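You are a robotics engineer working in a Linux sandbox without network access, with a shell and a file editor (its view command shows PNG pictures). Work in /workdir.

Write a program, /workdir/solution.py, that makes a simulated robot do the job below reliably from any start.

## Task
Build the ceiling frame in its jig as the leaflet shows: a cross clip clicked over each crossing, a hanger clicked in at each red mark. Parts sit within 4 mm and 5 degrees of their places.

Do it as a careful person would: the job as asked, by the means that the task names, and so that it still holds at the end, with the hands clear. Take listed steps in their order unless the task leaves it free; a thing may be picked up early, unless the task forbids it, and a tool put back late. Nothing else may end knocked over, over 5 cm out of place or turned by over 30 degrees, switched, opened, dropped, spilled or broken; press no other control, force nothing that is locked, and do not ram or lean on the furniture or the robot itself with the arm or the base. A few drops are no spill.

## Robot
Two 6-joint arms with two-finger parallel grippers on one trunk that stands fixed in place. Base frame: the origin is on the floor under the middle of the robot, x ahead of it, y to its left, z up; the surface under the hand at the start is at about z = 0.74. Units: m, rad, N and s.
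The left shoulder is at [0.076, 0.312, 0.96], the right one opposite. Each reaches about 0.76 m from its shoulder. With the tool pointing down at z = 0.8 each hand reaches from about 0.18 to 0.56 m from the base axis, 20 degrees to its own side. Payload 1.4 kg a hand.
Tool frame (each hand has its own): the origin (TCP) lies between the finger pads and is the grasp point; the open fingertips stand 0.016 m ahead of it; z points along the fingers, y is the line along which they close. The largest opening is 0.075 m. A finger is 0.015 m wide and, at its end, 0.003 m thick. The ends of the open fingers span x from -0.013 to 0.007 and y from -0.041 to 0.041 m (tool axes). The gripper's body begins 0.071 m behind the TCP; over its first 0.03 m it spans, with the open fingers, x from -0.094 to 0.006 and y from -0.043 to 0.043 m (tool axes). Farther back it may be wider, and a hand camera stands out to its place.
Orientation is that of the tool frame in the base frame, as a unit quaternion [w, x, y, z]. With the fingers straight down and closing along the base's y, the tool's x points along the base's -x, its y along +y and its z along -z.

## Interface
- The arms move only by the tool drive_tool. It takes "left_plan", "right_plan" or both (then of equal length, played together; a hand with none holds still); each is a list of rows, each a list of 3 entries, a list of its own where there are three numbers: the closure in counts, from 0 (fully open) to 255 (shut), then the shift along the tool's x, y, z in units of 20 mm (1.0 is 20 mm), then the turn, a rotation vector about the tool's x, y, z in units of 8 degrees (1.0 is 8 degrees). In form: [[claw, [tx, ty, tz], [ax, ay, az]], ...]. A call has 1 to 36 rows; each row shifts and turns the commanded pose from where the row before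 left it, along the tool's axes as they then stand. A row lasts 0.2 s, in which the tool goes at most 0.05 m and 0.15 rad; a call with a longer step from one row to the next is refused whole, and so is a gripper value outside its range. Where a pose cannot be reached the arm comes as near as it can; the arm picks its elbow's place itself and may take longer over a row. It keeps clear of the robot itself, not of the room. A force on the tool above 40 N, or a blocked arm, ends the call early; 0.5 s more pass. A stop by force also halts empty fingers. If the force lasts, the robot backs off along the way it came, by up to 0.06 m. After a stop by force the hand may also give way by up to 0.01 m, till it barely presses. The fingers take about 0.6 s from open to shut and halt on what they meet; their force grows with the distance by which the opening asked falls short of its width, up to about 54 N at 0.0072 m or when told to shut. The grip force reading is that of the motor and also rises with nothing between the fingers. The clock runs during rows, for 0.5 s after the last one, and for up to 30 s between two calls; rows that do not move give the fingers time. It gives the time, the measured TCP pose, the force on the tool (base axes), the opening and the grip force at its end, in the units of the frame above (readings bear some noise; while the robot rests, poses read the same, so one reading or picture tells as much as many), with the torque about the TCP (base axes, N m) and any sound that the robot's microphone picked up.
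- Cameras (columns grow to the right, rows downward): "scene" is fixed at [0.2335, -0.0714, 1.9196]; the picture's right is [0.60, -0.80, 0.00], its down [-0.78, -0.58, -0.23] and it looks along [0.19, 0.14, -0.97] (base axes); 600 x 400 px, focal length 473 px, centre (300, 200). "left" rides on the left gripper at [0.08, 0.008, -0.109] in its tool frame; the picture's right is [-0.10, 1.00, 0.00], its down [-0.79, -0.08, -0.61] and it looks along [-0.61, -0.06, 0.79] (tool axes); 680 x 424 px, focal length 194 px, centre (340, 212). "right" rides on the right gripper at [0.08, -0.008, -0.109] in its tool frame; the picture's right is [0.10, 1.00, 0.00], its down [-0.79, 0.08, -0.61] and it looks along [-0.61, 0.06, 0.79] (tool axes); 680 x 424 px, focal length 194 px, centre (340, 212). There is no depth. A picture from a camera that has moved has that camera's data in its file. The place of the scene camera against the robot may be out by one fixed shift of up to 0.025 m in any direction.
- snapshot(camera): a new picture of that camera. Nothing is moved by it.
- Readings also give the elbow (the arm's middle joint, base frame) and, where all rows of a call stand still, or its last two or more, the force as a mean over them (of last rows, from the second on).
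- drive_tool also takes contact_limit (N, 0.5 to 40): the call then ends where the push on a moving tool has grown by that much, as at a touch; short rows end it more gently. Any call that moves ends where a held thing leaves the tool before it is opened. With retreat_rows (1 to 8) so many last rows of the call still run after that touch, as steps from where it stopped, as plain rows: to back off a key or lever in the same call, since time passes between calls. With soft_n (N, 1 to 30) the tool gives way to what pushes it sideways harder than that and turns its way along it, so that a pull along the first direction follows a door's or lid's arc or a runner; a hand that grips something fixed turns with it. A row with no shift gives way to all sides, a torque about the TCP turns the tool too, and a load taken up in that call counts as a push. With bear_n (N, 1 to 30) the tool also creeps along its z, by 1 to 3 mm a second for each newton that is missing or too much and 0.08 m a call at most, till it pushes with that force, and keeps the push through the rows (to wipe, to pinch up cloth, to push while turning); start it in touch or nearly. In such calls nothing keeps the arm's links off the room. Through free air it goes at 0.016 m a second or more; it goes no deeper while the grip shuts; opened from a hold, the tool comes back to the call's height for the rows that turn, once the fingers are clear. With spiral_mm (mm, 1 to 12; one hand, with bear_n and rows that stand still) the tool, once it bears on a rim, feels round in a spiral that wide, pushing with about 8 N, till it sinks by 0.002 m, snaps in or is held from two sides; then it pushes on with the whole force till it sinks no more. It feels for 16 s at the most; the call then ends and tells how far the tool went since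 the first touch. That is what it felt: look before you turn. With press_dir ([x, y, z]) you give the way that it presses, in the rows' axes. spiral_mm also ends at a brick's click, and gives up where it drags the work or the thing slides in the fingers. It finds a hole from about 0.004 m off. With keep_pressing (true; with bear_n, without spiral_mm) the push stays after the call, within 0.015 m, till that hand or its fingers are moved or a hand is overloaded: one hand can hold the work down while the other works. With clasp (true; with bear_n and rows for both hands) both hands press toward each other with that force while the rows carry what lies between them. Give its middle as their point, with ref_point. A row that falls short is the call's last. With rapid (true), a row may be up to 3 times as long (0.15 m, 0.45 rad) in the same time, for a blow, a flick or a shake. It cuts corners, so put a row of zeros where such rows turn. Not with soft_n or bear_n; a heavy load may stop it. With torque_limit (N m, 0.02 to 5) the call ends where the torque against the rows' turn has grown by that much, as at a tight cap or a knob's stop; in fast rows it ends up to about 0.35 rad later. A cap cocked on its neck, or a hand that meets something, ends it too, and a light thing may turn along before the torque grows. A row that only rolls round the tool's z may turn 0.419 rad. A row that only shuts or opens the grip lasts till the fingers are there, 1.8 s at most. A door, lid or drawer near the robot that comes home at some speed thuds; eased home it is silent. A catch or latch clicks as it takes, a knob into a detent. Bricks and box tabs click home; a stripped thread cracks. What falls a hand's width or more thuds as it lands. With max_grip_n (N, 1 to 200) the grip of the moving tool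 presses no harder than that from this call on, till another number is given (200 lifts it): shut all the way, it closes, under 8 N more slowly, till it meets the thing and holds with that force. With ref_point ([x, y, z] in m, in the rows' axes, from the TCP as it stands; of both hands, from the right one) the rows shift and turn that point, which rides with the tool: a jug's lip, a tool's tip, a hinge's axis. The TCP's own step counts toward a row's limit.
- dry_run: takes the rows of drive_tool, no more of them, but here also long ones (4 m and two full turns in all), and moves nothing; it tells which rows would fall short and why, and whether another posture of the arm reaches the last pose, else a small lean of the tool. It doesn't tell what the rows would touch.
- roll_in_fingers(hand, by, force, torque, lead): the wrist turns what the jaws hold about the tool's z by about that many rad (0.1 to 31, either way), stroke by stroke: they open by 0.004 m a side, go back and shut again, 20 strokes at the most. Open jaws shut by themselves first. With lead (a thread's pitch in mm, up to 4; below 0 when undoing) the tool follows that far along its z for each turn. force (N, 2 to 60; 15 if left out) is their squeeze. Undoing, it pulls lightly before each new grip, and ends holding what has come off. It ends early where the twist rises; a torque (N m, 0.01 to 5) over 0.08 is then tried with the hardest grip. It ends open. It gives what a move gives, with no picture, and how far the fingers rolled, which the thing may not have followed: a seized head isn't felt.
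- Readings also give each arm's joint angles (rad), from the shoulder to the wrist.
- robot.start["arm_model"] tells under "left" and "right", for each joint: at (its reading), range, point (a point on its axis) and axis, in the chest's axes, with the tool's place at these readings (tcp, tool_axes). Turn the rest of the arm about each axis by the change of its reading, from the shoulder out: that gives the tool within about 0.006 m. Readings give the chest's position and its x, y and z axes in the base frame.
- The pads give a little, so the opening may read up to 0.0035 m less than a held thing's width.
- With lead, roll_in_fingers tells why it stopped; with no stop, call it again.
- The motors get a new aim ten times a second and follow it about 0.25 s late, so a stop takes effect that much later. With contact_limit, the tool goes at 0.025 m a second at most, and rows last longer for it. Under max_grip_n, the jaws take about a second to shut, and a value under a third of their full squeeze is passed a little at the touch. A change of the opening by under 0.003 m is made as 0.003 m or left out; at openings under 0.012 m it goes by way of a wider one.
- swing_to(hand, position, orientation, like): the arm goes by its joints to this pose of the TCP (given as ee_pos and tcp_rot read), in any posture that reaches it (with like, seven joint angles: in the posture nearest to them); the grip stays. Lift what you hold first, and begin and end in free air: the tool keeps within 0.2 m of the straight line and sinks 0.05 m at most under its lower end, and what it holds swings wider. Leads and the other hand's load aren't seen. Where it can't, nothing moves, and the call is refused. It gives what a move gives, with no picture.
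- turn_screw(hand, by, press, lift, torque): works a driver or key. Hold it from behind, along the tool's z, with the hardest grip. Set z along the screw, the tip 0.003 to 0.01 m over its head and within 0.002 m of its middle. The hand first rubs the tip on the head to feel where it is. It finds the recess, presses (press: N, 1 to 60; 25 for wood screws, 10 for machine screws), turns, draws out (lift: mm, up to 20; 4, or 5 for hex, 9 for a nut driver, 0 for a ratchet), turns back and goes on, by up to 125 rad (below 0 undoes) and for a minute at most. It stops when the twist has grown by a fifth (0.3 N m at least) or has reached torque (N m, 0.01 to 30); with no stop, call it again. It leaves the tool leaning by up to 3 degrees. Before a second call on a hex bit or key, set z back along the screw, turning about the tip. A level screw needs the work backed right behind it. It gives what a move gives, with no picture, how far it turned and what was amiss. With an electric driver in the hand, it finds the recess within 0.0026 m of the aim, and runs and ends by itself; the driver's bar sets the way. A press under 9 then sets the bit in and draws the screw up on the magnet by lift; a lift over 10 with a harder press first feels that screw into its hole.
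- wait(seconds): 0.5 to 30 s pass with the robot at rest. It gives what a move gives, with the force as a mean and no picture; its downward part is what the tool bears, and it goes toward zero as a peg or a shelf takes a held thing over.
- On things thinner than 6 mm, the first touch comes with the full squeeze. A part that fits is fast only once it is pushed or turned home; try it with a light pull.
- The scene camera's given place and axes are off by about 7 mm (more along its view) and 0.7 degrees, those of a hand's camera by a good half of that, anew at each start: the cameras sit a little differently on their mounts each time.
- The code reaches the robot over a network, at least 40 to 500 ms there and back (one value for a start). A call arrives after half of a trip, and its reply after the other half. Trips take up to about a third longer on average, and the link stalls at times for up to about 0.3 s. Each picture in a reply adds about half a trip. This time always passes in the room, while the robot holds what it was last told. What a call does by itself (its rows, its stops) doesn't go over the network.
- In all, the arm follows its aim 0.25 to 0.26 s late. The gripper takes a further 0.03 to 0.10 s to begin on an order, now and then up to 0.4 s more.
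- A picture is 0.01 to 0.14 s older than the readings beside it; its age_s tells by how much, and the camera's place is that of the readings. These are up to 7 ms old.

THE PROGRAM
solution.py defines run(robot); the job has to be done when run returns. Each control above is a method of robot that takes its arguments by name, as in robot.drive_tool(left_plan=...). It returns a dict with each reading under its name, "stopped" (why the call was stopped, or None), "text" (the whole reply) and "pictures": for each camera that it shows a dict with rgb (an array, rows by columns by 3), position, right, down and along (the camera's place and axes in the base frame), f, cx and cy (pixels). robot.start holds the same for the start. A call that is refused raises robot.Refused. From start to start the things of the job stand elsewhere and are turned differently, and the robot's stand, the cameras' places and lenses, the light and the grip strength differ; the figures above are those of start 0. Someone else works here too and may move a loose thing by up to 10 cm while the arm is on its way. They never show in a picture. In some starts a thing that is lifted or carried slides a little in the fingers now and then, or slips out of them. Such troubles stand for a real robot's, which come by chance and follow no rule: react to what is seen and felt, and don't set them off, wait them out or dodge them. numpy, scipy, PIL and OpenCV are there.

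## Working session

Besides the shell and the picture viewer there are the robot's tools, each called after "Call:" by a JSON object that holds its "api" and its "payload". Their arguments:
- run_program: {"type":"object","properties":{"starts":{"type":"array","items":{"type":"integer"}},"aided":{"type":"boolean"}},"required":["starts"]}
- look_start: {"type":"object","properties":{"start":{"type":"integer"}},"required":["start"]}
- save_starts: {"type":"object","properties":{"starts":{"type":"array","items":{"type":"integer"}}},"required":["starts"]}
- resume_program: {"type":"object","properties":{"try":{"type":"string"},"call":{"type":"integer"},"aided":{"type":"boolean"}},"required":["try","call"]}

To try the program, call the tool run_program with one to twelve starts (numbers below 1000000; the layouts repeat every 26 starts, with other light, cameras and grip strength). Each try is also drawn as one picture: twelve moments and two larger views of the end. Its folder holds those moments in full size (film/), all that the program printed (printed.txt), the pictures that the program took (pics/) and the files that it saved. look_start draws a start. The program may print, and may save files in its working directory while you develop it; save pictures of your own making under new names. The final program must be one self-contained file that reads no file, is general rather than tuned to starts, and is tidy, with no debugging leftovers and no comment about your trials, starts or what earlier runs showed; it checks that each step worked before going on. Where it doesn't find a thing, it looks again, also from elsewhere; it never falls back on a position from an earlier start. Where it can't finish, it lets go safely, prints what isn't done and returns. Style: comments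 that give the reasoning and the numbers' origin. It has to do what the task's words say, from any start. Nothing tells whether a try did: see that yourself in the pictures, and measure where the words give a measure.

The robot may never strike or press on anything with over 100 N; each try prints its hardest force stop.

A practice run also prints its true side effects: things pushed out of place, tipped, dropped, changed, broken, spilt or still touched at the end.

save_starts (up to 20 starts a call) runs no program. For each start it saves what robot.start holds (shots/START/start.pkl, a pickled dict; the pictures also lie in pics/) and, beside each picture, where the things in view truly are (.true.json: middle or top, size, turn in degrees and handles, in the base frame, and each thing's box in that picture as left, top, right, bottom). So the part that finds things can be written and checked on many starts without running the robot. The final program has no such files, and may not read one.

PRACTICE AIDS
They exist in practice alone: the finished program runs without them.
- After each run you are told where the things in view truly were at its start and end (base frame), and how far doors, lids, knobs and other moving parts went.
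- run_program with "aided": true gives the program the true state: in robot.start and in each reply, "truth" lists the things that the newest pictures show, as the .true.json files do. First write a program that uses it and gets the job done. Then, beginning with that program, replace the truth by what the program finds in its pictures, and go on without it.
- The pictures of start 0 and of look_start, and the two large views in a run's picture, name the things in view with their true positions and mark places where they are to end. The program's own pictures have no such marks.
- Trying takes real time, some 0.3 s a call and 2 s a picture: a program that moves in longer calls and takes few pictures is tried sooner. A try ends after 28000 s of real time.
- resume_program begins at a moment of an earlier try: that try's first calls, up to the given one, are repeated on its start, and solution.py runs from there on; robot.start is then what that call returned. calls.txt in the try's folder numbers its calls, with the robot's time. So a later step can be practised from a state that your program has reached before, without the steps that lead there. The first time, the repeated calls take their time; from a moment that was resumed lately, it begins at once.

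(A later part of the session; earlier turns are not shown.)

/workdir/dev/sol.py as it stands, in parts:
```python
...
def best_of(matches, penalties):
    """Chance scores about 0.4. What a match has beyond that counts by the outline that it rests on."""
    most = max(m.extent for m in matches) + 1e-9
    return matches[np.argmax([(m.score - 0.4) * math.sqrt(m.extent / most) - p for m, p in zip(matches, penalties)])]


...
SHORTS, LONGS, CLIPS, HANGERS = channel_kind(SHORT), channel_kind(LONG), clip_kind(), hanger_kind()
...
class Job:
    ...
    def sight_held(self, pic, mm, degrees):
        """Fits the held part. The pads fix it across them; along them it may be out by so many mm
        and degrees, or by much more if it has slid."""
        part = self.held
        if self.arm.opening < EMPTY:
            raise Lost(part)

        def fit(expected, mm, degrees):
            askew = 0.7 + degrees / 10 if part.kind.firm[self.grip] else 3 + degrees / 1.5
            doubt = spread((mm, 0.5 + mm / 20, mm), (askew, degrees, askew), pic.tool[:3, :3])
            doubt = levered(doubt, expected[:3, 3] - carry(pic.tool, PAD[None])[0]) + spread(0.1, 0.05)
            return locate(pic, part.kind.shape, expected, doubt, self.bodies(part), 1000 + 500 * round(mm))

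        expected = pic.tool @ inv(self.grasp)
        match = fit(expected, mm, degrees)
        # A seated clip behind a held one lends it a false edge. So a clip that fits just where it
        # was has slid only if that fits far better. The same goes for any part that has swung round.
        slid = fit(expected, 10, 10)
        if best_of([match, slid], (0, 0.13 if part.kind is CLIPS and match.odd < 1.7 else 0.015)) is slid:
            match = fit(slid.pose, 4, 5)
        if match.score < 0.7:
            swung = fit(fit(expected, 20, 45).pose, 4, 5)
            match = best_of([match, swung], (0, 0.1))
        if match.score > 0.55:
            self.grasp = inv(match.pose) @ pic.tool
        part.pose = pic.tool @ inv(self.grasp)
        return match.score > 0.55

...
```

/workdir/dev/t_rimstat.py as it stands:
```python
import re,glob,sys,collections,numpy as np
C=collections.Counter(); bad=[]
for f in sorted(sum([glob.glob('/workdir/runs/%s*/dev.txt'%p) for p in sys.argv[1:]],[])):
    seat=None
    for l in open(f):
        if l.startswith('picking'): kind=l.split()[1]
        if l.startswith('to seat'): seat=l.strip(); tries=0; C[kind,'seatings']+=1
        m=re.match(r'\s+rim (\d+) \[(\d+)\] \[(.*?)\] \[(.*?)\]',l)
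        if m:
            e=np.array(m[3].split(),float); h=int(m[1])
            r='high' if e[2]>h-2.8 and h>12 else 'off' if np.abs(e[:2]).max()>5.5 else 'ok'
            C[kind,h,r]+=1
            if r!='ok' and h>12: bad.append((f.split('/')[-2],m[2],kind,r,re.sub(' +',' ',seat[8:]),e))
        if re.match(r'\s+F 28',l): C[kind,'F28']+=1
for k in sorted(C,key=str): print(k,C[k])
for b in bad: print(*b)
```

```bash
cd /workdir && python - <<'E'
p='src/h_job.py'; s=open(p).read()
old=s[s.index("        # A seated clip behind a held one"):s.index("        if match.score > 0.55:\n            self.grasp")]
new='''        # A seated clip behind a held one lends it a false edge. So a clip that fits just where it
        # was has slid only if that fits far better.
        slid = fit(expected, 10, 10)
        if best_of([match, slid], (0, 0.13 if part.kind is CLIPS and match.odd < 1.7 else 0.015)) is slid:
            match = fit(slid.pose, 4, 5)
        if part.kind is HANGERS and match.score < 0.7:   # held by its thin stem, it may swing far round
            match = best_of([match, fit(fit(expected, 20, 45).pose, 4, 5)], (0, 0.1))
'''
s=s.replace(old,new); open(p,'w').write(s)
E
python build.py dev && grep -v "#DEV" dev/sol.py | awk 'length>120' | head; cd dev && export OMP_NUM_THREADS=1 OPENBLAS_NUM_THREADS=1 && sed -n 1,40p t_plan.py && timeout 550 python t_plan.py 0 10 20 2>&1 | tail -20
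```

```text
import time; t0=time.time()
from util import *
import sol
print('import %.1f'%(time.time()-t0),[len(k.grasps) for k in (SHORTS,LONGS,CLIPS,HANGERS)])
class R: start=pickle.load(open('/workdir/shots/0/start.pkl','rb'))
class A(Arm):
    joints=None; opening=.075
link=Link(R); arms=[A(link,h) for h in('left','right')]
N=[0]; _f=sol.finely
def fin(c): N[0]+=1; return _f(c)
sol.finely=fin
def park(a): return a.backward(pose((0.22, 0.5 * a.side, 0.97), tool_axes(50 * a.side)))
def go(a,T,B,load=None):
    N[0]=0; q=a.backward(T) if T is not None else park(a); p=find_route(a,q,B,load)
    if p is None: pickle.dump((a.hand,a.joints,a.opening,q,[(s.name,T) for s,T in B],load),open('/tmp/noway%d.pkl'%i,'wb'))
    a.joints=q
    return '[NOWAY]' if p is None else '' if N[0]<=25 else '[18]' if N[0]<=200 else '[8]' if N[0]<=375 else '[2]'
for i in (map(int,sys.argv[1:]) if len(sys.argv)>1 else range(26)):
    J=true_jig(i); parts=true_parts(i); t0=time.time()
    for a in arms: a.joints=park(a)
    fixed=[(JIG,J),(TRUNK,pose((.06,0,.96))),(LEAFLET,true_leaflet(i))]
    bw=lambda *ps: fixed+[p.body for p in parts if p not in ps]
    out=[]; last=arms[0]
    for kind,seats in STEPS:
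        seats=[J@s for s in seats]; n=0
        while seats and n<14:
            n+=1; loose=[p for p in parts if p.kind is kind and p.seat is None]
            pl=Plan(arms,J,kind,seats,bw()); c=pl.choose(loose,bw); rel=c is None; c=c or pl.choose(loose,bw,.45,.5*MM)
            if c is None and loose:
                p=min(loose,key=lambda p:min(norm(p.pose[:3,3]-a.foot) for a in arms)); r=pl.rake(p,bw(p))
                if r: out.append('RAKE%s%d:%s%s'%(r[0].hand[0],lean(r[1])/DEG,np.round(p.pose[:2,3],2),np.round(r[2][:2],2))); p.pose=pose(r[2])@p.pose; continue
            if c is None:
                out.append('!!%s%s'%(kind.shape.name[:2],[np.round(p.pose[:2,3],2).tolist() for p in loose])); break
            p,a,g=c; a=arms[a]; G=kind.grasps[g]; l0=lean(p.pose@G)/DEG; w=''
            if a is not last: w+=go(last,None,bw())
            last=a; a.opening=min(.075,kind.widths[g]+.016); w+=go(a,backed(p.pose@G,kind.depths[g]+.025),bw())
            a.opening=kind.widths[g]; a.joints=a.backward(raised(p.pose@G,LIFT))
            d=Plan(arms,J,kind,seats,bw(p)).destination(a,G,g)
            if d is None: out.append('!!dest'); break
            T,final=d
import 2.0 [276, 272, 1272, 2374]
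0 [0.44 0.12] 15 24s 25 sL0>0 sL7>7 sL7>7 lR22>22 lR37>37 cL22>22 cL30*~30 cL0>0 cL37*~37 cL0>0 cL37*~37 cL0>0 cR45*~45 cL22>22 cR59*~59 cR22>22 hR50~45 hL22>22 hR36~59 hL14>14 hR36~59 hR7>7[18] hR39*_39 hL36~59 hL0>0[18]
10 [0.44 0.12] 15 29s 26 sL0>0 sL7>7 sL7>7 lR22>22 lR37>37 cL30>30 cL30*~30 cL0>0 cL30*~30 cL0>0 cL37*~37 cL0>0 cR52*~52 cL14>14 RAKEr71:[ 0.78 -0.1 ][-0.14 -0.08] cR30>30 hR37~37 hL14>14 hR43~52 hL14>14 hR1_1 hL50~45[18][18] hL0>0 hR6_5 hL36~59[18] hL0>0[18]
20 [ 0.44 -0.03] 15 24s 25 sL7>7 sL7>7 sL30>30 lR0>0 lR14>14 cL22>22 cL37>37 cR30*~30 cR14>14 cR37*~37 cR0>0 cR35*~35 cL7>7 cL45*~45 cL30>30 hR50~45 hR7>7[18] hR20~75[18] hL14>14[18] hR16_16 hR35~59 hR0>0[18] hR46_46 hR28~67[18] hL0>0
```

Call:
{"api": "run_program", "payload": {"starts": [104,105,106,109,110,112,114,115,120,124,125,111], "aided": false}}

```text
start 104: the program ran to its end; ended at 1294 s after 645 calls; force stops 0; side effects: none; picture: runs/025_start104/film.png
truly, at the start (base frame, m): short ceiling channel middle [0.416, 0.362, 0.749], turned 2.0 degrees; short ceiling channel middle [0.547, 0.457, 0.749], turned 4.0 degrees; short ceiling channel middle [0.398, 0.575, 0.749], turned -23.0 degrees; long ceiling channel middle [0.453, -0.115, 0.749], turned 172.0 degrees; long ceiling channel middle [0.443, -0.219, 0.749], turned -5.0 degrees; gold cross clip middle [0.614, 0.365, 0.755], turned -84.0 degrees; gold cross clip middle [0.641, 0.269, 0.755], turned -32.0 degrees; gold cross clip middle [0.64, 0.162, 0.755], turned 19.0 degrees; gold cross clip middle [0.63, 0.09, 0.755], turned 16.0 degrees; gold cross clip middle [0.636, -0.01, 0.755], turned 3.0 degrees; gold cross clip middle [0.734, -0.083, 0.755], turned -179.0 degrees; ceiling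 hanger middle [0.357, -0.317, 0.753], turned -167.0 degrees; ceiling hanger middle [0.408, -0.42, 0.753], turned -138.0 degrees; ceiling hanger middle [0.468, -0.387, 0.753], turned 80.0 degrees; ceiling hanger middle [0.722, -0.264, 0.753], turned 28.0 degrees
truly, at the end (base frame, m): short ceiling channel middle [0.435, 0.249, 0.761], turned 0.0 degrees; short ceiling channel middle [0.435, 0.0, 0.761], turned 0.0 degrees; short ceiling channel middle [0.435, 0.125, 0.761], turned 0.0 degrees; long ceiling channel middle [0.495, 0.126, 0.779], turned 90.0 degrees; long ceiling channel middle [0.375, 0.124, 0.779], turned 90.0 degrees; gold cross clip middle [0.375, 0.0, 0.775], turned 179.0 degrees; gold cross clip middle [0.375, 0.125, 0.775], turned 180.0 degrees; gold cross clip middle [0.375, 0.249, 0.775], turned 180.0 degrees; gold cross clip middle [0.495, 0.249, 0.775], turned 180.0 degrees; gold cross clip middle [0.495, 0.125, 0.775], turned -1.0 degrees; gold cross clip middle [0.495, 0.0, 0.775], turned -179.0 degrees; ceiling hanger middle [0.375, 0.062, 0.825], turned 90.0 degrees; ceiling hanger middle [0.495, 0.188, 0.825], turned 90.0 degrees; ceiling hanger middle [0.495, 0.063, 0.825], turned -90.0 degrees; ceiling hanger middle [0.375, 0.187, 0.825], turned -90.0 degrees
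Trouble: stopped in row 10 (right hand): the arm was blocked; the commanded pose is now the measured one
Trouble: no room for the planned grip
The frame is built.

start 105: the program ran to its end; ended at 1048 s after 593 calls; force stops 0; side effects: none; picture: runs/025_start105/film.png
truly, at the start (base frame, m): short ceiling channel middle [0.501, 0.309, 0.749], turned 176.0 degrees; short ceiling channel middle [0.446, 0.419, 0.749], turned 171.0 degrees; short ceiling channel middle [0.486, 0.548, 0.749], turned -169.0 degrees; long ceiling channel middle [0.444, -0.178, 0.749], turned 2.0 degrees; long ceiling channel middle [0.47, -0.272, 0.749], turned -3.0 degrees; gold cross clip middle [0.635, 0.447, 0.755], turned 87.0 degrees; gold cross clip middle [0.622, 0.22, 0.755], turned -53.0 degrees; gold cross clip middle [0.641, 0.112, 0.755], turned -2.0 degrees; gold cross clip middle [0.668, 0.04, 0.755], turned 20.0 degrees; gold cross clip middle [0.658, -0.036, 0.755], turned -127.0 degrees; gold cross clip middle [0.671, -0.133, 0.755], turned -41.0 degrees; ceiling hanger middle [0.281, -0.384, 0.753], turned -106.0 degrees; ceiling hanger middle [0.374, -0.397, 0.753], turned 88.0 degrees; ceiling hanger middle [0.455, -0.397, 0.753], turned 22.0 degrees; ceiling hanger middle [0.681, -0.377, 0.753], turned 129.0 degrees
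truly, at the end (base frame, m): short ceiling channel middle [0.435, 0.201, 0.761], turned -180.0 degrees; short ceiling channel middle [0.434, 0.075, 0.761], turned -180.0 degrees; short ceiling channel middle [0.434, -0.05, 0.761], turned -180.0 degrees; long ceiling channel middle [0.374, 0.075, 0.779], turned 90.0 degrees; long ceiling channel middle [0.494, 0.075, 0.779], turned 90.0 degrees; gold cross clip middle [0.374, -0.05, 0.775], turned -1.0 degrees; gold cross clip middle [0.374, 0.075, 0.775], turned 179.0 degrees; gold cross clip middle [0.375, 0.201, 0.775], turned 180.0 degrees; gold cross clip middle [0.495, 0.201, 0.775], turned 0.0 degrees; gold cross clip middle [0.494, 0.076, 0.775], turned 179.0 degrees; gold cross clip middle [0.494, -0.05, 0.775], turned 0.0 degrees; ceiling hanger middle [0.374, 0.012, 0.825], turned -90.0 degrees; ceiling hanger middle [0.494, 0.138, 0.825], turned -89.0 degrees; ceiling hanger middle [0.374, 0.137, 0.825], turned 91.0 degrees; ceiling hanger middle [0.494, 0.013, 0.825], turned -90.0 degrees
The frame is built.

start 106: the program ran to its end; ended at 1128 s after 641 calls; force stops 0; side effects: none; picture: runs/025_start106/film.png
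truly, at the start (base frame, m): short ceiling channel middle [0.414, 0.39, 0.749], turned -1.0 degrees; short ceiling channel middle [0.451, 0.46, 0.749], turned 0.0 degrees; short ceiling channel middle [0.423, 0.627, 0.749], turned -69.0 degrees; long ceiling channel middle [0.452, -0.11, 0.749], turned 1.0 degrees; long ceiling channel middle [0.451, -0.2, 0.749], turned -2.0 degrees; gold cross clip middle [0.646, 0.379, 0.755], turned 11.0 degrees; gold cross clip middle [0.671, 0.265, 0.755], turned -2.0 degrees; gold cross clip middle [0.67, 0.162, 0.755], turned 167.0 degrees; gold cross clip middle [0.631, 0.069, 0.755], turned 98.0 degrees; gold cross clip middle [0.648, -0.012, 0.755], turned 79.0 degrees; gold cross clip middle [0.701, -0.141, 0.755], turned -53.0 degrees; ceiling hanger middle [0.353, -0.312, 0.753], turned 149.0 degrees; ceiling hanger middle [0.457, -0.354, 0.753], turned -147.0 degrees; ceiling hanger middle [0.496, -0.28, 0.753], turned 10.0 degrees; ceiling hanger middle [0.635, -0.331, 0.753], turned -100.0 degrees
truly, at the end (base frame, m): short ceiling channel middle [0.434, 0.0, 0.761], turned 0.0 degrees; short ceiling channel middle [0.435, 0.126, 0.761], turned 0.0 degrees; short ceiling channel middle [0.435, 0.249, 0.761], turned -180.0 degrees; long ceiling channel middle [0.495, 0.126, 0.779], turned -90.0 degrees; long ceiling channel middle [0.375, 0.125, 0.779], turned 90.0 degrees; gold cross clip middle [0.374, 0.0, 0.775], turned -1.0 degrees; gold cross clip middle [0.375, 0.126, 0.775], turned 180.0 degrees; gold cross clip middle [0.375, 0.249, 0.775], turned 180.0 degrees; gold cross clip middle [0.494, 0.0, 0.775], turned -1.0 degrees; gold cross clip middle [0.495, 0.126, 0.775], turned -1.0 degrees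; gold cross clip middle [0.495, 0.249, 0.775], turned 0.0 degrees; ceiling hanger middle [0.495, 0.063, 0.825], turned -90.0 degrees; ceiling hanger middle [0.495, 0.188, 0.825], turned -90.0 degrees; ceiling hanger middle [0.375, 0.188, 0.825], turned 90.0 degrees; ceiling hanger middle [0.375, 0.063, 0.825], turned -91.0 degrees
Trouble: stopped in row 1 (left hand): the held thing left the tool; the commanded pose is now the measured one
The frame is built.

start 109: the program ran to its end; ended at 1221 s after 657 calls; force stops 0; side effects: none; picture: runs/025_start109/film.png
truly, at the start (base frame, m): short ceiling channel middle [0.427, 0.269, 0.749], turned -4.0 degrees; short ceiling channel middle [0.462, 0.347, 0.749], turned 0.0 degrees; short ceiling channel middle [0.512, 0.512, 0.749], turned -174.0 degrees; long ceiling channel middle [0.516, -0.219, 0.749], turned 2.0 degrees; long ceiling channel middle [0.486, -0.317, 0.749], turned -179.0 degrees; gold cross clip middle [0.631, 0.293, 0.755], turned -18.0 degrees; gold cross clip middle [0.631, 0.166, 0.755], turned 154.0 degrees; gold cross clip middle [0.66, 0.082, 0.755], turned 163.0 degrees; gold cross clip middle [0.646, -0.022, 0.755], turned 15.0 degrees; gold cross clip middle [0.681, -0.114, 0.755], turned -96.0 degrees; gold cross clip middle [0.606, -0.13, 0.755], turned 114.0 degrees; ceiling hanger middle [0.344, -0.466, 0.753], turned 76.0 degrees; ceiling hanger middle [0.392, -0.428, 0.753], turned -119.0 degrees; ceiling hanger middle [0.52, -0.398, 0.753], turned -14.0 degrees; ceiling hanger middle [0.59, -0.482, 0.753], turned 178.0 degrees
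truly, at the end (base frame, m): short ceiling channel middle [0.435, 0.151, 0.761], turned 0.0 degrees; short ceiling channel middle [0.435, 0.025, 0.761], turned 0.0 degrees; short ceiling channel middle [0.435, -0.099, 0.761], turned 180.0 degrees; long ceiling channel middle [0.495, 0.026, 0.779], turned 90.0 degrees; long ceiling channel middle [0.375, 0.026, 0.779], turned -90.0 degrees; gold cross clip middle [0.375, 0.024, 0.775], turned 0.0 degrees; gold cross clip middle [0.375, 0.15, 0.775], turned 0.0 degrees; gold cross clip middle [0.495, 0.151, 0.775], turned 0.0 degrees; gold cross clip middle [0.495, 0.025, 0.775], turned 179.0 degrees; gold cross clip middle [0.495, -0.099, 0.775], turned 0.0 degrees; gold cross clip middle [0.375, -0.099, 0.775], turned -180.0 degrees; ceiling hanger middle [0.375, -0.037, 0.825], turned -90.0 degrees; ceiling hanger middle [0.495, 0.088, 0.825], turned -90.0 degrees; ceiling hanger middle [0.375, 0.088, 0.825], turned 91.0 degrees; ceiling hanger middle [0.495, -0.037, 0.825], turned -90.0 degrees
Trouble: no room for the planned grip
The frame is built.

start 110: the program ran to its end; ended at 1178 s after 667 calls; force stops 0; side effects: none; picture: runs/025_start110/film.png
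truly, at the start (base frame, m): short ceiling channel middle [0.428, 0.387, 0.749], turned 2.0 degrees; short ceiling channel middle [0.438, 0.457, 0.749], turned -1.0 degrees; short ceiling channel middle [0.605, 0.622, 0.749], turned 116.0 degrees; long ceiling channel middle [0.495, -0.134, 0.749], turned -3.0 degrees; long ceiling channel middle [0.437, -0.214, 0.749], turned 3.0 degrees; gold cross clip middle [0.665, 0.344, 0.755], turned -114.0 degrees; gold cross clip middle [0.623, 0.245, 0.755], turned -87.0 degrees; gold cross clip middle [0.669, 0.182, 0.755], turned 3.0 degrees; gold cross clip middle [0.641, 0.091, 0.755], turned 53.0 degrees; gold cross clip middle [0.674, -0.021, 0.755], turned 10.0 degrees; gold cross clip middle [0.594, -0.054, 0.755], turned -100.0 degrees; ceiling hanger middle [0.31, -0.307, 0.753], turned -150.0 degrees; ceiling hanger middle [0.315, -0.382, 0.753], turned -99.0 degrees; ceiling hanger middle [0.448, -0.358, 0.753], turned 76.0 degrees; ceiling hanger middle [0.551, -0.326, 0.753], turned 159.0 degrees
truly, at the end (base frame, m): short ceiling channel middle [0.435, 0.249, 0.761], turned 0.0 degrees; short ceiling channel middle [0.435, 0.125, 0.761], turned 0.0 degrees; short ceiling channel middle [0.435, 0.0, 0.761], turned 0.0 degrees; long ceiling channel middle [0.375, 0.126, 0.779], turned 90.0 degrees; long ceiling channel middle [0.495, 0.126, 0.779], turned 90.0 degrees; gold cross clip middle [0.375, 0.25, 0.775], turned -180.0 degrees; gold cross clip middle [0.375, 0.0, 0.775], turned 179.0 degrees; gold cross clip middle [0.495, 0.249, 0.775], turned 180.0 degrees; gold cross clip middle [0.495, 0.0, 0.775], turned -1.0 degrees; gold cross clip middle [0.495, 0.125, 0.775], turned -1.0 degrees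; gold cross clip middle [0.375, 0.124, 0.775], turned -1.0 degrees; ceiling hanger middle [0.375, 0.188, 0.825], turned 90.0 degrees; ceiling hanger middle [0.495, 0.188, 0.825], turned -90.0 degrees; ceiling hanger middle [0.375, 0.063, 0.825], turned -90.0 degrees; ceiling hanger middle [0.495, 0.063, 0.825], turned -89.0 degrees
Trouble: the fingers did not close on a hanger
The frame is built.

start 112: the program ran to its end; ended at 1394 s after 616 calls; force stops 0; side effects: none; picture: runs/025_start112/film.png
truly, at the start (base frame, m): short ceiling channel middle [0.396, 0.387, 0.749], turned 0.0 degrees; short ceiling channel middle [0.41, 0.481, 0.749], turned -6.0 degrees; short ceiling channel middle [0.492, 0.586, 0.749], turned -177.0 degrees; long ceiling channel middle [0.448, -0.108, 0.749], turned -2.0 degrees; long ceiling channel middle [0.538, -0.211, 0.749], turned -2.0 degrees; gold cross clip middle [0.62, 0.412, 0.755], turned 135.0 degrees; gold cross clip middle [0.647, 0.297, 0.755], turned 52.0 degrees; gold cross clip middle [0.679, 0.22, 0.755], turned 160.0 degrees; gold cross clip middle [0.666, 0.132, 0.755], turned 112.0 degrees; gold cross clip middle [0.649, 0.04, 0.755], turned -66.0 degrees; gold cross clip middle [0.665, -0.073, 0.755], turned 134.0 degrees; ceiling hanger middle [0.348, -0.369, 0.753], turned -8.0 degrees; ceiling hanger middle [0.498, -0.31, 0.792], turned -115.0 degrees; ceiling hanger middle [0.439, -0.33, 0.753], turned 89.0 degrees; ceiling hanger middle [0.563, -0.361, 0.753], turned -95.0 degrees
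truly, at the end (base frame, m): short ceiling channel middle [0.435, 0.25, 0.761], turned 0.0 degrees; short ceiling channel middle [0.435, 0.125, 0.761], turned 0.0 degrees; short ceiling channel middle [0.435, -0.001, 0.761], turned -180.0 degrees; long ceiling channel middle [0.495, 0.126, 0.779], turned -90.0 degrees; long ceiling channel middle [0.375, 0.126, 0.779], turned 90.0 degrees; gold cross clip middle [0.375, 0.125, 0.775], turned 0.0 degrees; gold cross clip middle [0.375, 0.25, 0.775], turned 0.0 degrees; gold cross clip middle [0.495, 0.25, 0.775], turned 179.0 degrees; gold cross clip middle [0.495, 0.124, 0.775], turned 0.0 degrees; gold cross clip middle [0.495, -0.001, 0.775], turned -179.0 degrees; ceiling hanger middle [0.375, 0.063, 0.825], turned -90.0 degrees; ceiling hanger middle [0.495, 0.188, 0.825], turned 90.0 degrees; ceiling hanger middle [0.495, 0.063, 0.825], turned -90.0 degrees; ceiling hanger middle [0.375, 0.188, 0.825], turned -91.0 degrees
Trouble: a long channel is not where it was
Trouble: a clip is not where it was
The frame is built.

start 114: the program ran to its end; ended at 1762 s after 803 calls; force stops 0; side effects: none; picture: runs/025_start114/film.png
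truly, at the start (base frame, m): short ceiling channel middle [0.418, 0.375, 0.749], turned 2.0 degrees; short ceiling channel middle [0.459, 0.488, 0.749], turned 4.0 degrees; short ceiling channel middle [0.447, 0.638, 0.749], turned 38.0 degrees; long ceiling channel middle [0.458, -0.118, 0.749], turned 2.0 degrees; long ceiling channel middle [0.44, -0.213, 0.749], turned 3.0 degrees; gold cross clip middle [0.613, 0.395, 0.755], turned 53.0 degrees; gold cross clip middle [0.634, 0.246, 0.755], turned 164.0 degrees; gold cross clip middle [0.622, 0.172, 0.755], turned 0.0 degrees; gold cross clip middle [0.655, 0.04, 0.755], turned 172.0 degrees; gold cross clip middle [0.657, -0.028, 0.755], turned 44.0 degrees; gold cross clip middle [0.785, -0.103, 0.755], turned -103.0 degrees; ceiling hanger middle [0.322, -0.334, 0.753], turned 162.0 degrees; ceiling hanger middle [0.465, -0.308, 0.753], turned -18.0 degrees; ceiling hanger middle [0.568, -0.346, 0.753], turned 131.0 degrees; ceiling hanger middle [0.664, -0.276, 0.792], turned -117.0 degrees
truly, at the end (base frame, m): short ceiling channel middle [0.435, 0.249, 0.761], turned 0.0 degrees; short ceiling channel middle [0.435, 0.125, 0.761], turned 0.0 degrees; short ceiling channel middle [0.436, 0.0, 0.761], turned 0.0 degrees; long ceiling channel middle [0.495, 0.126, 0.779], turned -90.0 degrees; long ceiling channel middle [0.375, 0.125, 0.779], turned 90.0 degrees; gold cross clip middle [0.376, 0.0, 0.775], turned -1.0 degrees; gold cross clip middle [0.375, 0.125, 0.775], turned 180.0 degrees; gold cross clip middle [0.375, 0.249, 0.775], turned -1.0 degrees; gold cross clip middle [0.495, 0.125, 0.775], turned 179.0 degrees; gold cross clip middle [0.495, 0.249, 0.775], turned 180.0 degrees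; gold cross clip middle [0.496, 0.0, 0.775], turned 179.0 degrees; ceiling hanger middle [0.375, 0.062, 0.825], turned 91.0 degrees; ceiling hanger middle [0.375, 0.187, 0.825], turned 91.0 degrees; ceiling hanger middle [0.495, 0.188, 0.825], turned -89.0 degrees; ceiling hanger middle [0.495, 0.063, 0.825], turned -90.0 degrees
Trouble: a clip is not where it was
Trouble: a hanger has slid in the fingers
The frame is built.

start 115: the program ran to its end; ended at 1184 s after 709 calls; force stops 0; side effects: none; picture: runs/025_start115/film.png
truly, at the start (base frame, m): short ceiling channel middle [0.452, 0.259, 0.749], turned 1.0 degrees; short ceiling channel middle [0.52, 0.346, 0.749], turned 3.0 degrees; short ceiling channel middle [0.508, 0.491, 0.749], turned -23.0 degrees; long ceiling channel middle [0.465, -0.225, 0.749], turned -1.0 degrees; long ceiling channel middle [0.449, -0.298, 0.749], turned 0.0 degrees; gold cross clip middle [0.687, 0.294, 0.755], turned 135.0 degrees; gold cross clip middle [0.645, 0.203, 0.755], turned -44.0 degrees; gold cross clip middle [0.674, 0.013, 0.755], turned -81.0 degrees; gold cross clip middle [0.625, 0.09, 0.755], turned -98.0 degrees; gold cross clip middle [0.669, -0.107, 0.755], turned 169.0 degrees; gold cross clip middle [0.631, -0.174, 0.755], turned -3.0 degrees; ceiling hanger middle [0.335, -0.379, 0.753], turned -17.0 degrees; ceiling hanger middle [0.401, -0.443, 0.753], turned 154.0 degrees; ceiling hanger middle [0.499, -0.434, 0.753], turned -119.0 degrees; ceiling hanger middle [0.644, -0.416, 0.753], turned 36.0 degrees
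truly, at the end (base frame, m): short ceiling channel middle [0.435, -0.099, 0.761], turned 0.0 degrees; short ceiling channel middle [0.435, 0.151, 0.761], turned 0.0 degrees; short ceiling channel middle [0.435, 0.026, 0.761], turned 0.0 degrees; long ceiling channel middle [0.494, 0.025, 0.779], turned 90.0 degrees; long ceiling channel middle [0.374, 0.025, 0.779], turned 90.0 degrees; gold cross clip middle [0.375, 0.151, 0.775], turned 0.0 degrees; gold cross clip middle [0.375, 0.026, 0.775], turned 180.0 degrees; gold cross clip middle [0.495, 0.151, 0.775], turned 180.0 degrees; gold cross clip middle [0.495, 0.026, 0.775], turned 179.0 degrees; gold cross clip middle [0.495, -0.1, 0.775], turned -180.0 degrees; gold cross clip middle [0.375, -0.099, 0.775], turned 0.0 degrees; ceiling hanger middle [0.374, -0.037, 0.825], turned -90.0 degrees; ceiling hanger middle [0.494, -0.037, 0.825], turned -90.0 degrees; ceiling hanger middle [0.494, 0.088, 0.825], turned -90.0 degrees; ceiling hanger middle [0.374, 0.088, 0.825], turned -90.0 degrees
Trouble: stopped in row 1 (left hand): the held thing left the tool; the commanded pose is now the measured one
Trouble: a clip is not where it was
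Trouble: stopped in row 7 (left hand): the held thing left the tool; the commanded pose is now the measured one
The frame is built.

start 120: the program ran to its end; ended at 1242 s after 662 calls; force stops 0; side effects: none; picture: runs/025_start120/film.png
truly, at the start (base frame, m): short ceiling channel middle [0.453, 0.367, 0.749], turned 4.0 degrees; short ceiling channel middle [0.488, 0.488, 0.749], turned -5.0 degrees; short ceiling channel middle [0.475, 0.578, 0.749], turned -7.0 degrees; long ceiling channel middle [0.465, -0.134, 0.749], turned -1.0 degrees; long ceiling channel middle [0.555, -0.272, 0.749], turned 178.0 degrees; gold cross clip middle [0.649, 0.381, 0.755], turned -94.0 degrees; gold cross clip middle [0.639, 0.255, 0.755], turned -6.0 degrees; gold cross clip middle [0.67, 0.181, 0.755], turned 61.0 degrees; gold cross clip middle [0.674, 0.085, 0.755], turned -29.0 degrees; gold cross clip middle [0.633, 0.007, 0.755], turned -96.0 degrees; gold cross clip middle [0.64, -0.062, 0.755], turned -17.0 degrees; ceiling hanger middle [0.296, -0.256, 0.753], turned -1.0 degrees; ceiling hanger middle [0.332, -0.371, 0.753], turned -140.0 degrees; ceiling hanger middle [0.445, -0.386, 0.753], turned 73.0 degrees; ceiling hanger middle [0.635, -0.405, 0.753], turned 141.0 degrees
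truly, at the end (base frame, m): short ceiling channel middle [0.435, 0.001, 0.761], turned 0.0 degrees; short ceiling channel middle [0.435, 0.124, 0.761], turned 0.0 degrees; short ceiling channel middle [0.435, 0.249, 0.761], turned 0.0 degrees; long ceiling channel middle [0.495, 0.126, 0.779], turned -90.0 degrees; long ceiling channel middle [0.375, 0.124, 0.779], turned -90.0 degrees; gold cross clip middle [0.375, 0.001, 0.775], turned 179.0 degrees; gold cross clip middle [0.375, 0.124, 0.775], turned 0.0 degrees; gold cross clip middle [0.375, 0.249, 0.775], turned 0.0 degrees; gold cross clip middle [0.495, 0.249, 0.775], turned 0.0 degrees; gold cross clip middle [0.495, 0.001, 0.775], turned -179.0 degrees; gold cross clip middle [0.495, 0.124, 0.775], turned 0.0 degrees; ceiling hanger middle [0.375, 0.187, 0.825], turned -90.0 degrees; ceiling hanger middle [0.375, 0.062, 0.825], turned 90.0 degrees; ceiling hanger middle [0.495, 0.188, 0.825], turned -91.0 degrees; ceiling hanger middle [0.495, 0.063, 0.825], turned 90.0 degrees
Trouble: stopped in row 6 (left hand): the held thing left the tool; the commanded pose is now the measured one
The frame is built.

start 124: the program ran to its end; ended at 1735 s after 941 calls; force stops 0; side effects: none; picture: runs/025_start124/film.png
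truly, at the start (base frame, m): short ceiling channel middle [0.42, 0.212, 0.749], turned 4.0 degrees; short ceiling channel middle [0.45, 0.35, 0.749], turned 2.0 degrees; short ceiling channel middle [0.435, 0.493, 0.749], turned -149.0 degrees; long ceiling channel middle [0.465, -0.275, 0.749], turned -1.0 degrees; long ceiling channel middle [0.443, -0.344, 0.749], turned 0.0 degrees; gold cross clip middle [0.593, 0.247, 0.755], turned 55.0 degrees; gold cross clip middle [0.651, 0.154, 0.755], turned -126.0 degrees; gold cross clip middle [0.63, 0.0, 0.755], turned 129.0 degrees; gold cross clip middle [0.64, -0.077, 0.755], turned -7.0 degrees; gold cross clip middle [0.638, -0.152, 0.755], turned 158.0 degrees; gold cross clip middle [0.649, -0.226, 0.755], turned 1.0 degrees; ceiling hanger middle [0.371, -0.505, 0.753], turned -167.0 degrees; ceiling hanger middle [0.36, -0.416, 0.753], turned -10.0 degrees; ceiling hanger middle [0.496, -0.57, 0.753], turned -88.0 degrees; ceiling hanger middle [0.637, -0.517, 0.753], turned 13.0 degrees
truly, at the end (base frame, m): short ceiling channel middle [0.435, 0.101, 0.761], turned 0.0 degrees; short ceiling channel middle [0.435, -0.024, 0.761], turned 0.0 degrees; short ceiling channel middle [0.435, -0.15, 0.761], turned -180.0 degrees; long ceiling channel middle [0.495, -0.025, 0.779], turned 90.0 degrees; long ceiling channel middle [0.375, -0.025, 0.779], turned 90.0 degrees; gold cross clip middle [0.375, -0.025, 0.775], turned 0.0 degrees; gold cross clip middle [0.375, -0.15, 0.775], turned 179.0 degrees; gold cross clip middle [0.495, 0.101, 0.775], turned -1.0 degrees; gold cross clip middle [0.495, -0.024, 0.775], turned 1.0 degrees; gold cross clip middle [0.495, -0.15, 0.775], turned 180.0 degrees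; gold cross clip middle [0.375, 0.1, 0.775], turned -1.0 degrees; ceiling hanger middle [0.495, -0.087, 0.825], turned -90.0 degrees; ceiling hanger middle [0.495, 0.038, 0.825], turned -91.0 degrees; ceiling hanger middle [0.375, 0.037, 0.825], turned -91.0 degrees; ceiling hanger middle [0.375, -0.088, 0.825], turned -90.0 degrees
Trouble: a hanger is not where it was
Trouble: a hanger does not go in
Trouble: the fingers did not close on a hanger
Trouble: the fingers did not close on a hanger
Trouble: the fingers did not close on a hanger
Trouble: the fingers did not close on a hanger
Trouble: the fingers did not close on a hanger
Trouble: the fingers did not close on a hanger
Trouble: the fingers did not close on a hanger
The frame is built.

start 125: the program ran to its end; ended at 1299 s after 677 calls; force stops 0; side effects: none; picture: runs/025_start125/film.png
truly, at the start (base frame, m): short ceiling channel middle [0.428, 0.367, 0.749], turned -2.0 degrees; short ceiling channel middle [0.447, 0.448, 0.749], turned -2.0 degrees; short ceiling channel middle [0.42, 0.626, 0.749], turned 82.0 degrees; long ceiling channel middle [0.45, -0.121, 0.749], turned -4.0 degrees; long ceiling channel middle [0.473, -0.202, 0.749], turned 1.0 degrees; gold cross clip middle [0.638, 0.323, 0.755], turned -18.0 degrees; gold cross clip middle [0.668, 0.256, 0.755], turned 158.0 degrees; gold cross clip middle [0.665, 0.166, 0.755], turned 22.0 degrees; gold cross clip middle [0.668, 0.09, 0.755], turned -90.0 degrees; gold cross clip middle [0.666, -0.043, 0.755], turned 124.0 degrees; gold cross clip middle [0.702, -0.198, 0.755], turned 110.0 degrees; ceiling hanger middle [0.381, -0.365, 0.753], turned 93.0 degrees; ceiling hanger middle [0.43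, -0.284, 0.753], turned -20.0 degrees; ceiling hanger middle [0.551, -0.319, 0.753], turned 96.0 degrees; ceiling hanger middle [0.628, -0.3, 0.753], turned 45.0 degrees
truly, at the end (base frame, m): short ceiling channel middle [0.435, 0.249, 0.761], turned 0.0 degrees; short ceiling channel middle [0.435, 0.126, 0.761], turned 0.0 degrees; short ceiling channel middle [0.435, -0.001, 0.761], turned 0.0 degrees; long ceiling channel middle [0.495, 0.125, 0.779], turned -90.0 degrees; long ceiling channel middle [0.375, 0.126, 0.779], turned 90.0 degrees; gold cross clip middle [0.375, -0.001, 0.775], turned -1.0 degrees; gold cross clip middle [0.375, 0.126, 0.775], turned 0.0 degrees; gold cross clip middle [0.495, 0.249, 0.775], turned 180.0 degrees; gold cross clip middle [0.495, -0.001, 0.775], turned -1.0 degrees; gold cross clip middle [0.495, 0.126, 0.775], turned -1.0 degrees; gold cross clip middle [0.375, 0.249, 0.775], turned -1.0 degrees; ceiling hanger middle [0.495, 0.187, 0.825], turned -89.0 degrees; ceiling hanger middle [0.375, 0.063, 0.825], turned 90.0 degrees; ceiling hanger middle [0.495, 0.062, 0.825], turned -89.0 degrees; ceiling hanger middle [0.375, 0.188, 0.825], turned 91.0 degrees
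The frame is built.

start 111: the program ran to its end; ended at 1052 s after 529 calls; force stops 0; side effects: none; picture: runs/025_start111/film.png
truly, at the start (base frame, m): short ceiling channel middle [0.385, 0.431, 0.749], turned 1.0 degrees; short ceiling channel middle [0.391, 0.508, 0.749], turned 5.0 degrees; short ceiling channel middle [0.378, 0.662, 0.749], turned -41.0 degrees; long ceiling channel middle [0.414, -0.062, 0.749], turned 3.0 degrees; long ceiling channel middle [0.392, -0.15, 0.749], turned 1.0 degrees; gold cross clip middle [0.568, 0.435, 0.755], turned -144.0 degrees; gold cross clip middle [0.601, 0.36, 0.755], turned -85.0 degrees; gold cross clip middle [0.615, 0.282, 0.755], turned 21.0 degrees; gold cross clip middle [0.598, 0.212, 0.755], turned -164.0 degrees; gold cross clip middle [0.605, 0.107, 0.755], turned 39.0 degrees; gold cross clip middle [0.643, -0.137, 0.755], turned -62.0 degrees; ceiling hanger middle [0.316, -0.315, 0.753], turned -99.0 degrees; ceiling hanger middle [0.378, -0.274, 0.753], turned 88.0 degrees; ceiling hanger middle [0.452, -0.252, 0.753], turned 82.0 degrees; ceiling hanger middle [0.585, -0.25, 0.753], turned -16.0 degrees
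truly, at the end (base frame, m): short ceiling channel middle [0.385, 0.05, 0.761], turned 0.0 degrees; short ceiling channel middle [0.385, 0.174, 0.761], turned 0.0 degrees; short ceiling channel middle [0.385, 0.301, 0.761], turned 180.0 degrees; long ceiling channel middle [0.325, 0.175, 0.779], turned -90.0 degrees; long ceiling channel middle [0.445, 0.175, 0.779], turned -90.0 degrees; gold cross clip middle [0.325, 0.05, 0.775], turned 0.0 degrees; gold cross clip middle [0.325, 0.174, 0.775], turned 179.0 degrees; gold cross clip middle [0.445, 0.174, 0.775], turned 180.0 degrees; gold cross clip middle [0.325, 0.301, 0.775], turned 180.0 degrees; gold cross clip middle [0.445, 0.051, 0.775], turned -1.0 degrees; gold cross clip middle [0.445, 0.301, 0.775], turned 180.0 degrees; ceiling hanger middle [0.445, 0.238, 0.825], turned -90.0 degrees; ceiling hanger middle [0.445, 0.113, 0.825], turned 90.0 degrees; ceiling hanger middle [0.325, 0.112, 0.825], turned -90.0 degrees; ceiling hanger middle [0.325, 0.237, 0.825], turned 90.0 degrees
The frame is built.
```

```bash
cd /workdir; python dev/t_rimstat.py 025; grep -n "final" runs/025_start112/dev.txt | tail -15 | cut -c1-60; grep -n ">>>" runs/025_start104/dev.txt runs/025_start124/dev.txt | cut -c1-150
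```

```text
('clip', 'F28') 1
('clip', 'seatings') 73
('clip', 10, 'off') 2
('clip', 10, 'ok') 76
('clip', 28, 'off') 4
('clip', 28, 'ok') 70
('hanger', 'F28') 8
('hanger', 'seatings') 49
('hanger', 17, 'high') 3
('hanger', 17, 'ok') 52
('hanger', 5, 'ok') 56
('long', 'seatings') 25
('long', 10, 'off') 5
('long', 10, 'ok') 29
('short', 'seatings') 37
('short', 10, 'off') 1
('short', 10, 'ok') 38
025_start105 571 hanger high [-60. 63. 31.] up 1.0 lean 0 [-2.  -0.2 17.7]
025_start110 329 clip off [ 60. -125. 20.] up 1.0 lean 37 [-1.3  6.7 10.5]
025_start110 582 hanger high [-60. -62. 31.] up 1.0 lean 1 [ 0.4  0.6 19.2]
025_start120 184 clip off [ -60. -125. 20.] up 1.0 lean 30 [-1.3  6.3 14.7]
025_start124 269 clip off [ -60. -125. 20.] up 1.0 lean 30 [-1.2  6.8 11.2]
025_start124 549 hanger high [ 60. -62. 31.] up 1.0 lean 12 [ 3.8  0.6 19.3]
025_start125 295 clip off [-60. 125. 20.] up 1.0 lean 22 [-7.6  2.9 17. ]
826:   final long channel 0.77 [1. 4.]
827:   final short channel 0.79 [1.1 3.2]
828:   final short channel 0.79 [1.1 0.5]
829:   final short channel 0.8 [0.9 1.5]
830:   final clip 0.89 [0.7 2.6]
831:   final clip 0.85 [1.6 2.3]
832:   final clip 0.81 [1.7 2.9]
833:   final clip 0.86 [1.  2.8]
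834:   final clip 0.86 [2.2 3.5]
835:   final hanger 0.82 [1.3 1.7]
836:   final hanger 0.82 [2.2 2. ]
837:   final hanger 0.73 [0.6 1.8]
838:   final hanger 0.74 [1.7 0.7]
839:   final long channel 0.74 [1.7 1.3]
840:   final clip 0.88 [2.9 3.2]
runs/025_start104/dev.txt:147:>>> [131] Trouble: stopped in row 10 (right hand): the arm was blocked; the commanded pose is now the measured one
runs/025_start104/dev.txt:497:>>> [404] Trouble: no room for the planned grip
runs/025_start104/dev.txt:796:>>> [645] The frame is built.
runs/025_start124/dev.txt:653:>>> [479] Trouble: a hanger is not where it was
runs/025_start124/dev.txt:829:>>> [603] Trouble: a hanger does not go in
runs/025_start124/dev.txt:914:>>> [670] Trouble: the fingers did not close on a hanger
runs/025_start124/dev.txt:1061:>>> [808] Trouble: the fingers did not close on a hanger
runs/025_start124/dev.txt:1068:>>> [817] Trouble: the fingers did not close on a hanger
runs/025_start124/dev.txt:1075:>>> [826] Trouble: the fingers did not close on a hanger
runs/025_start124/dev.txt:1082:>>> [835] Trouble: the fingers did not close on a hanger
runs/025_start124/dev.txt:1089:>>> [844] Trouble: the fingers did not close on a hanger
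runs/025_start124/dev.txt:1096:>>> [854] Trouble: the fingers did not close on a hanger
runs/025_start124/dev.txt:1204:>>> [941] The frame is built.
```

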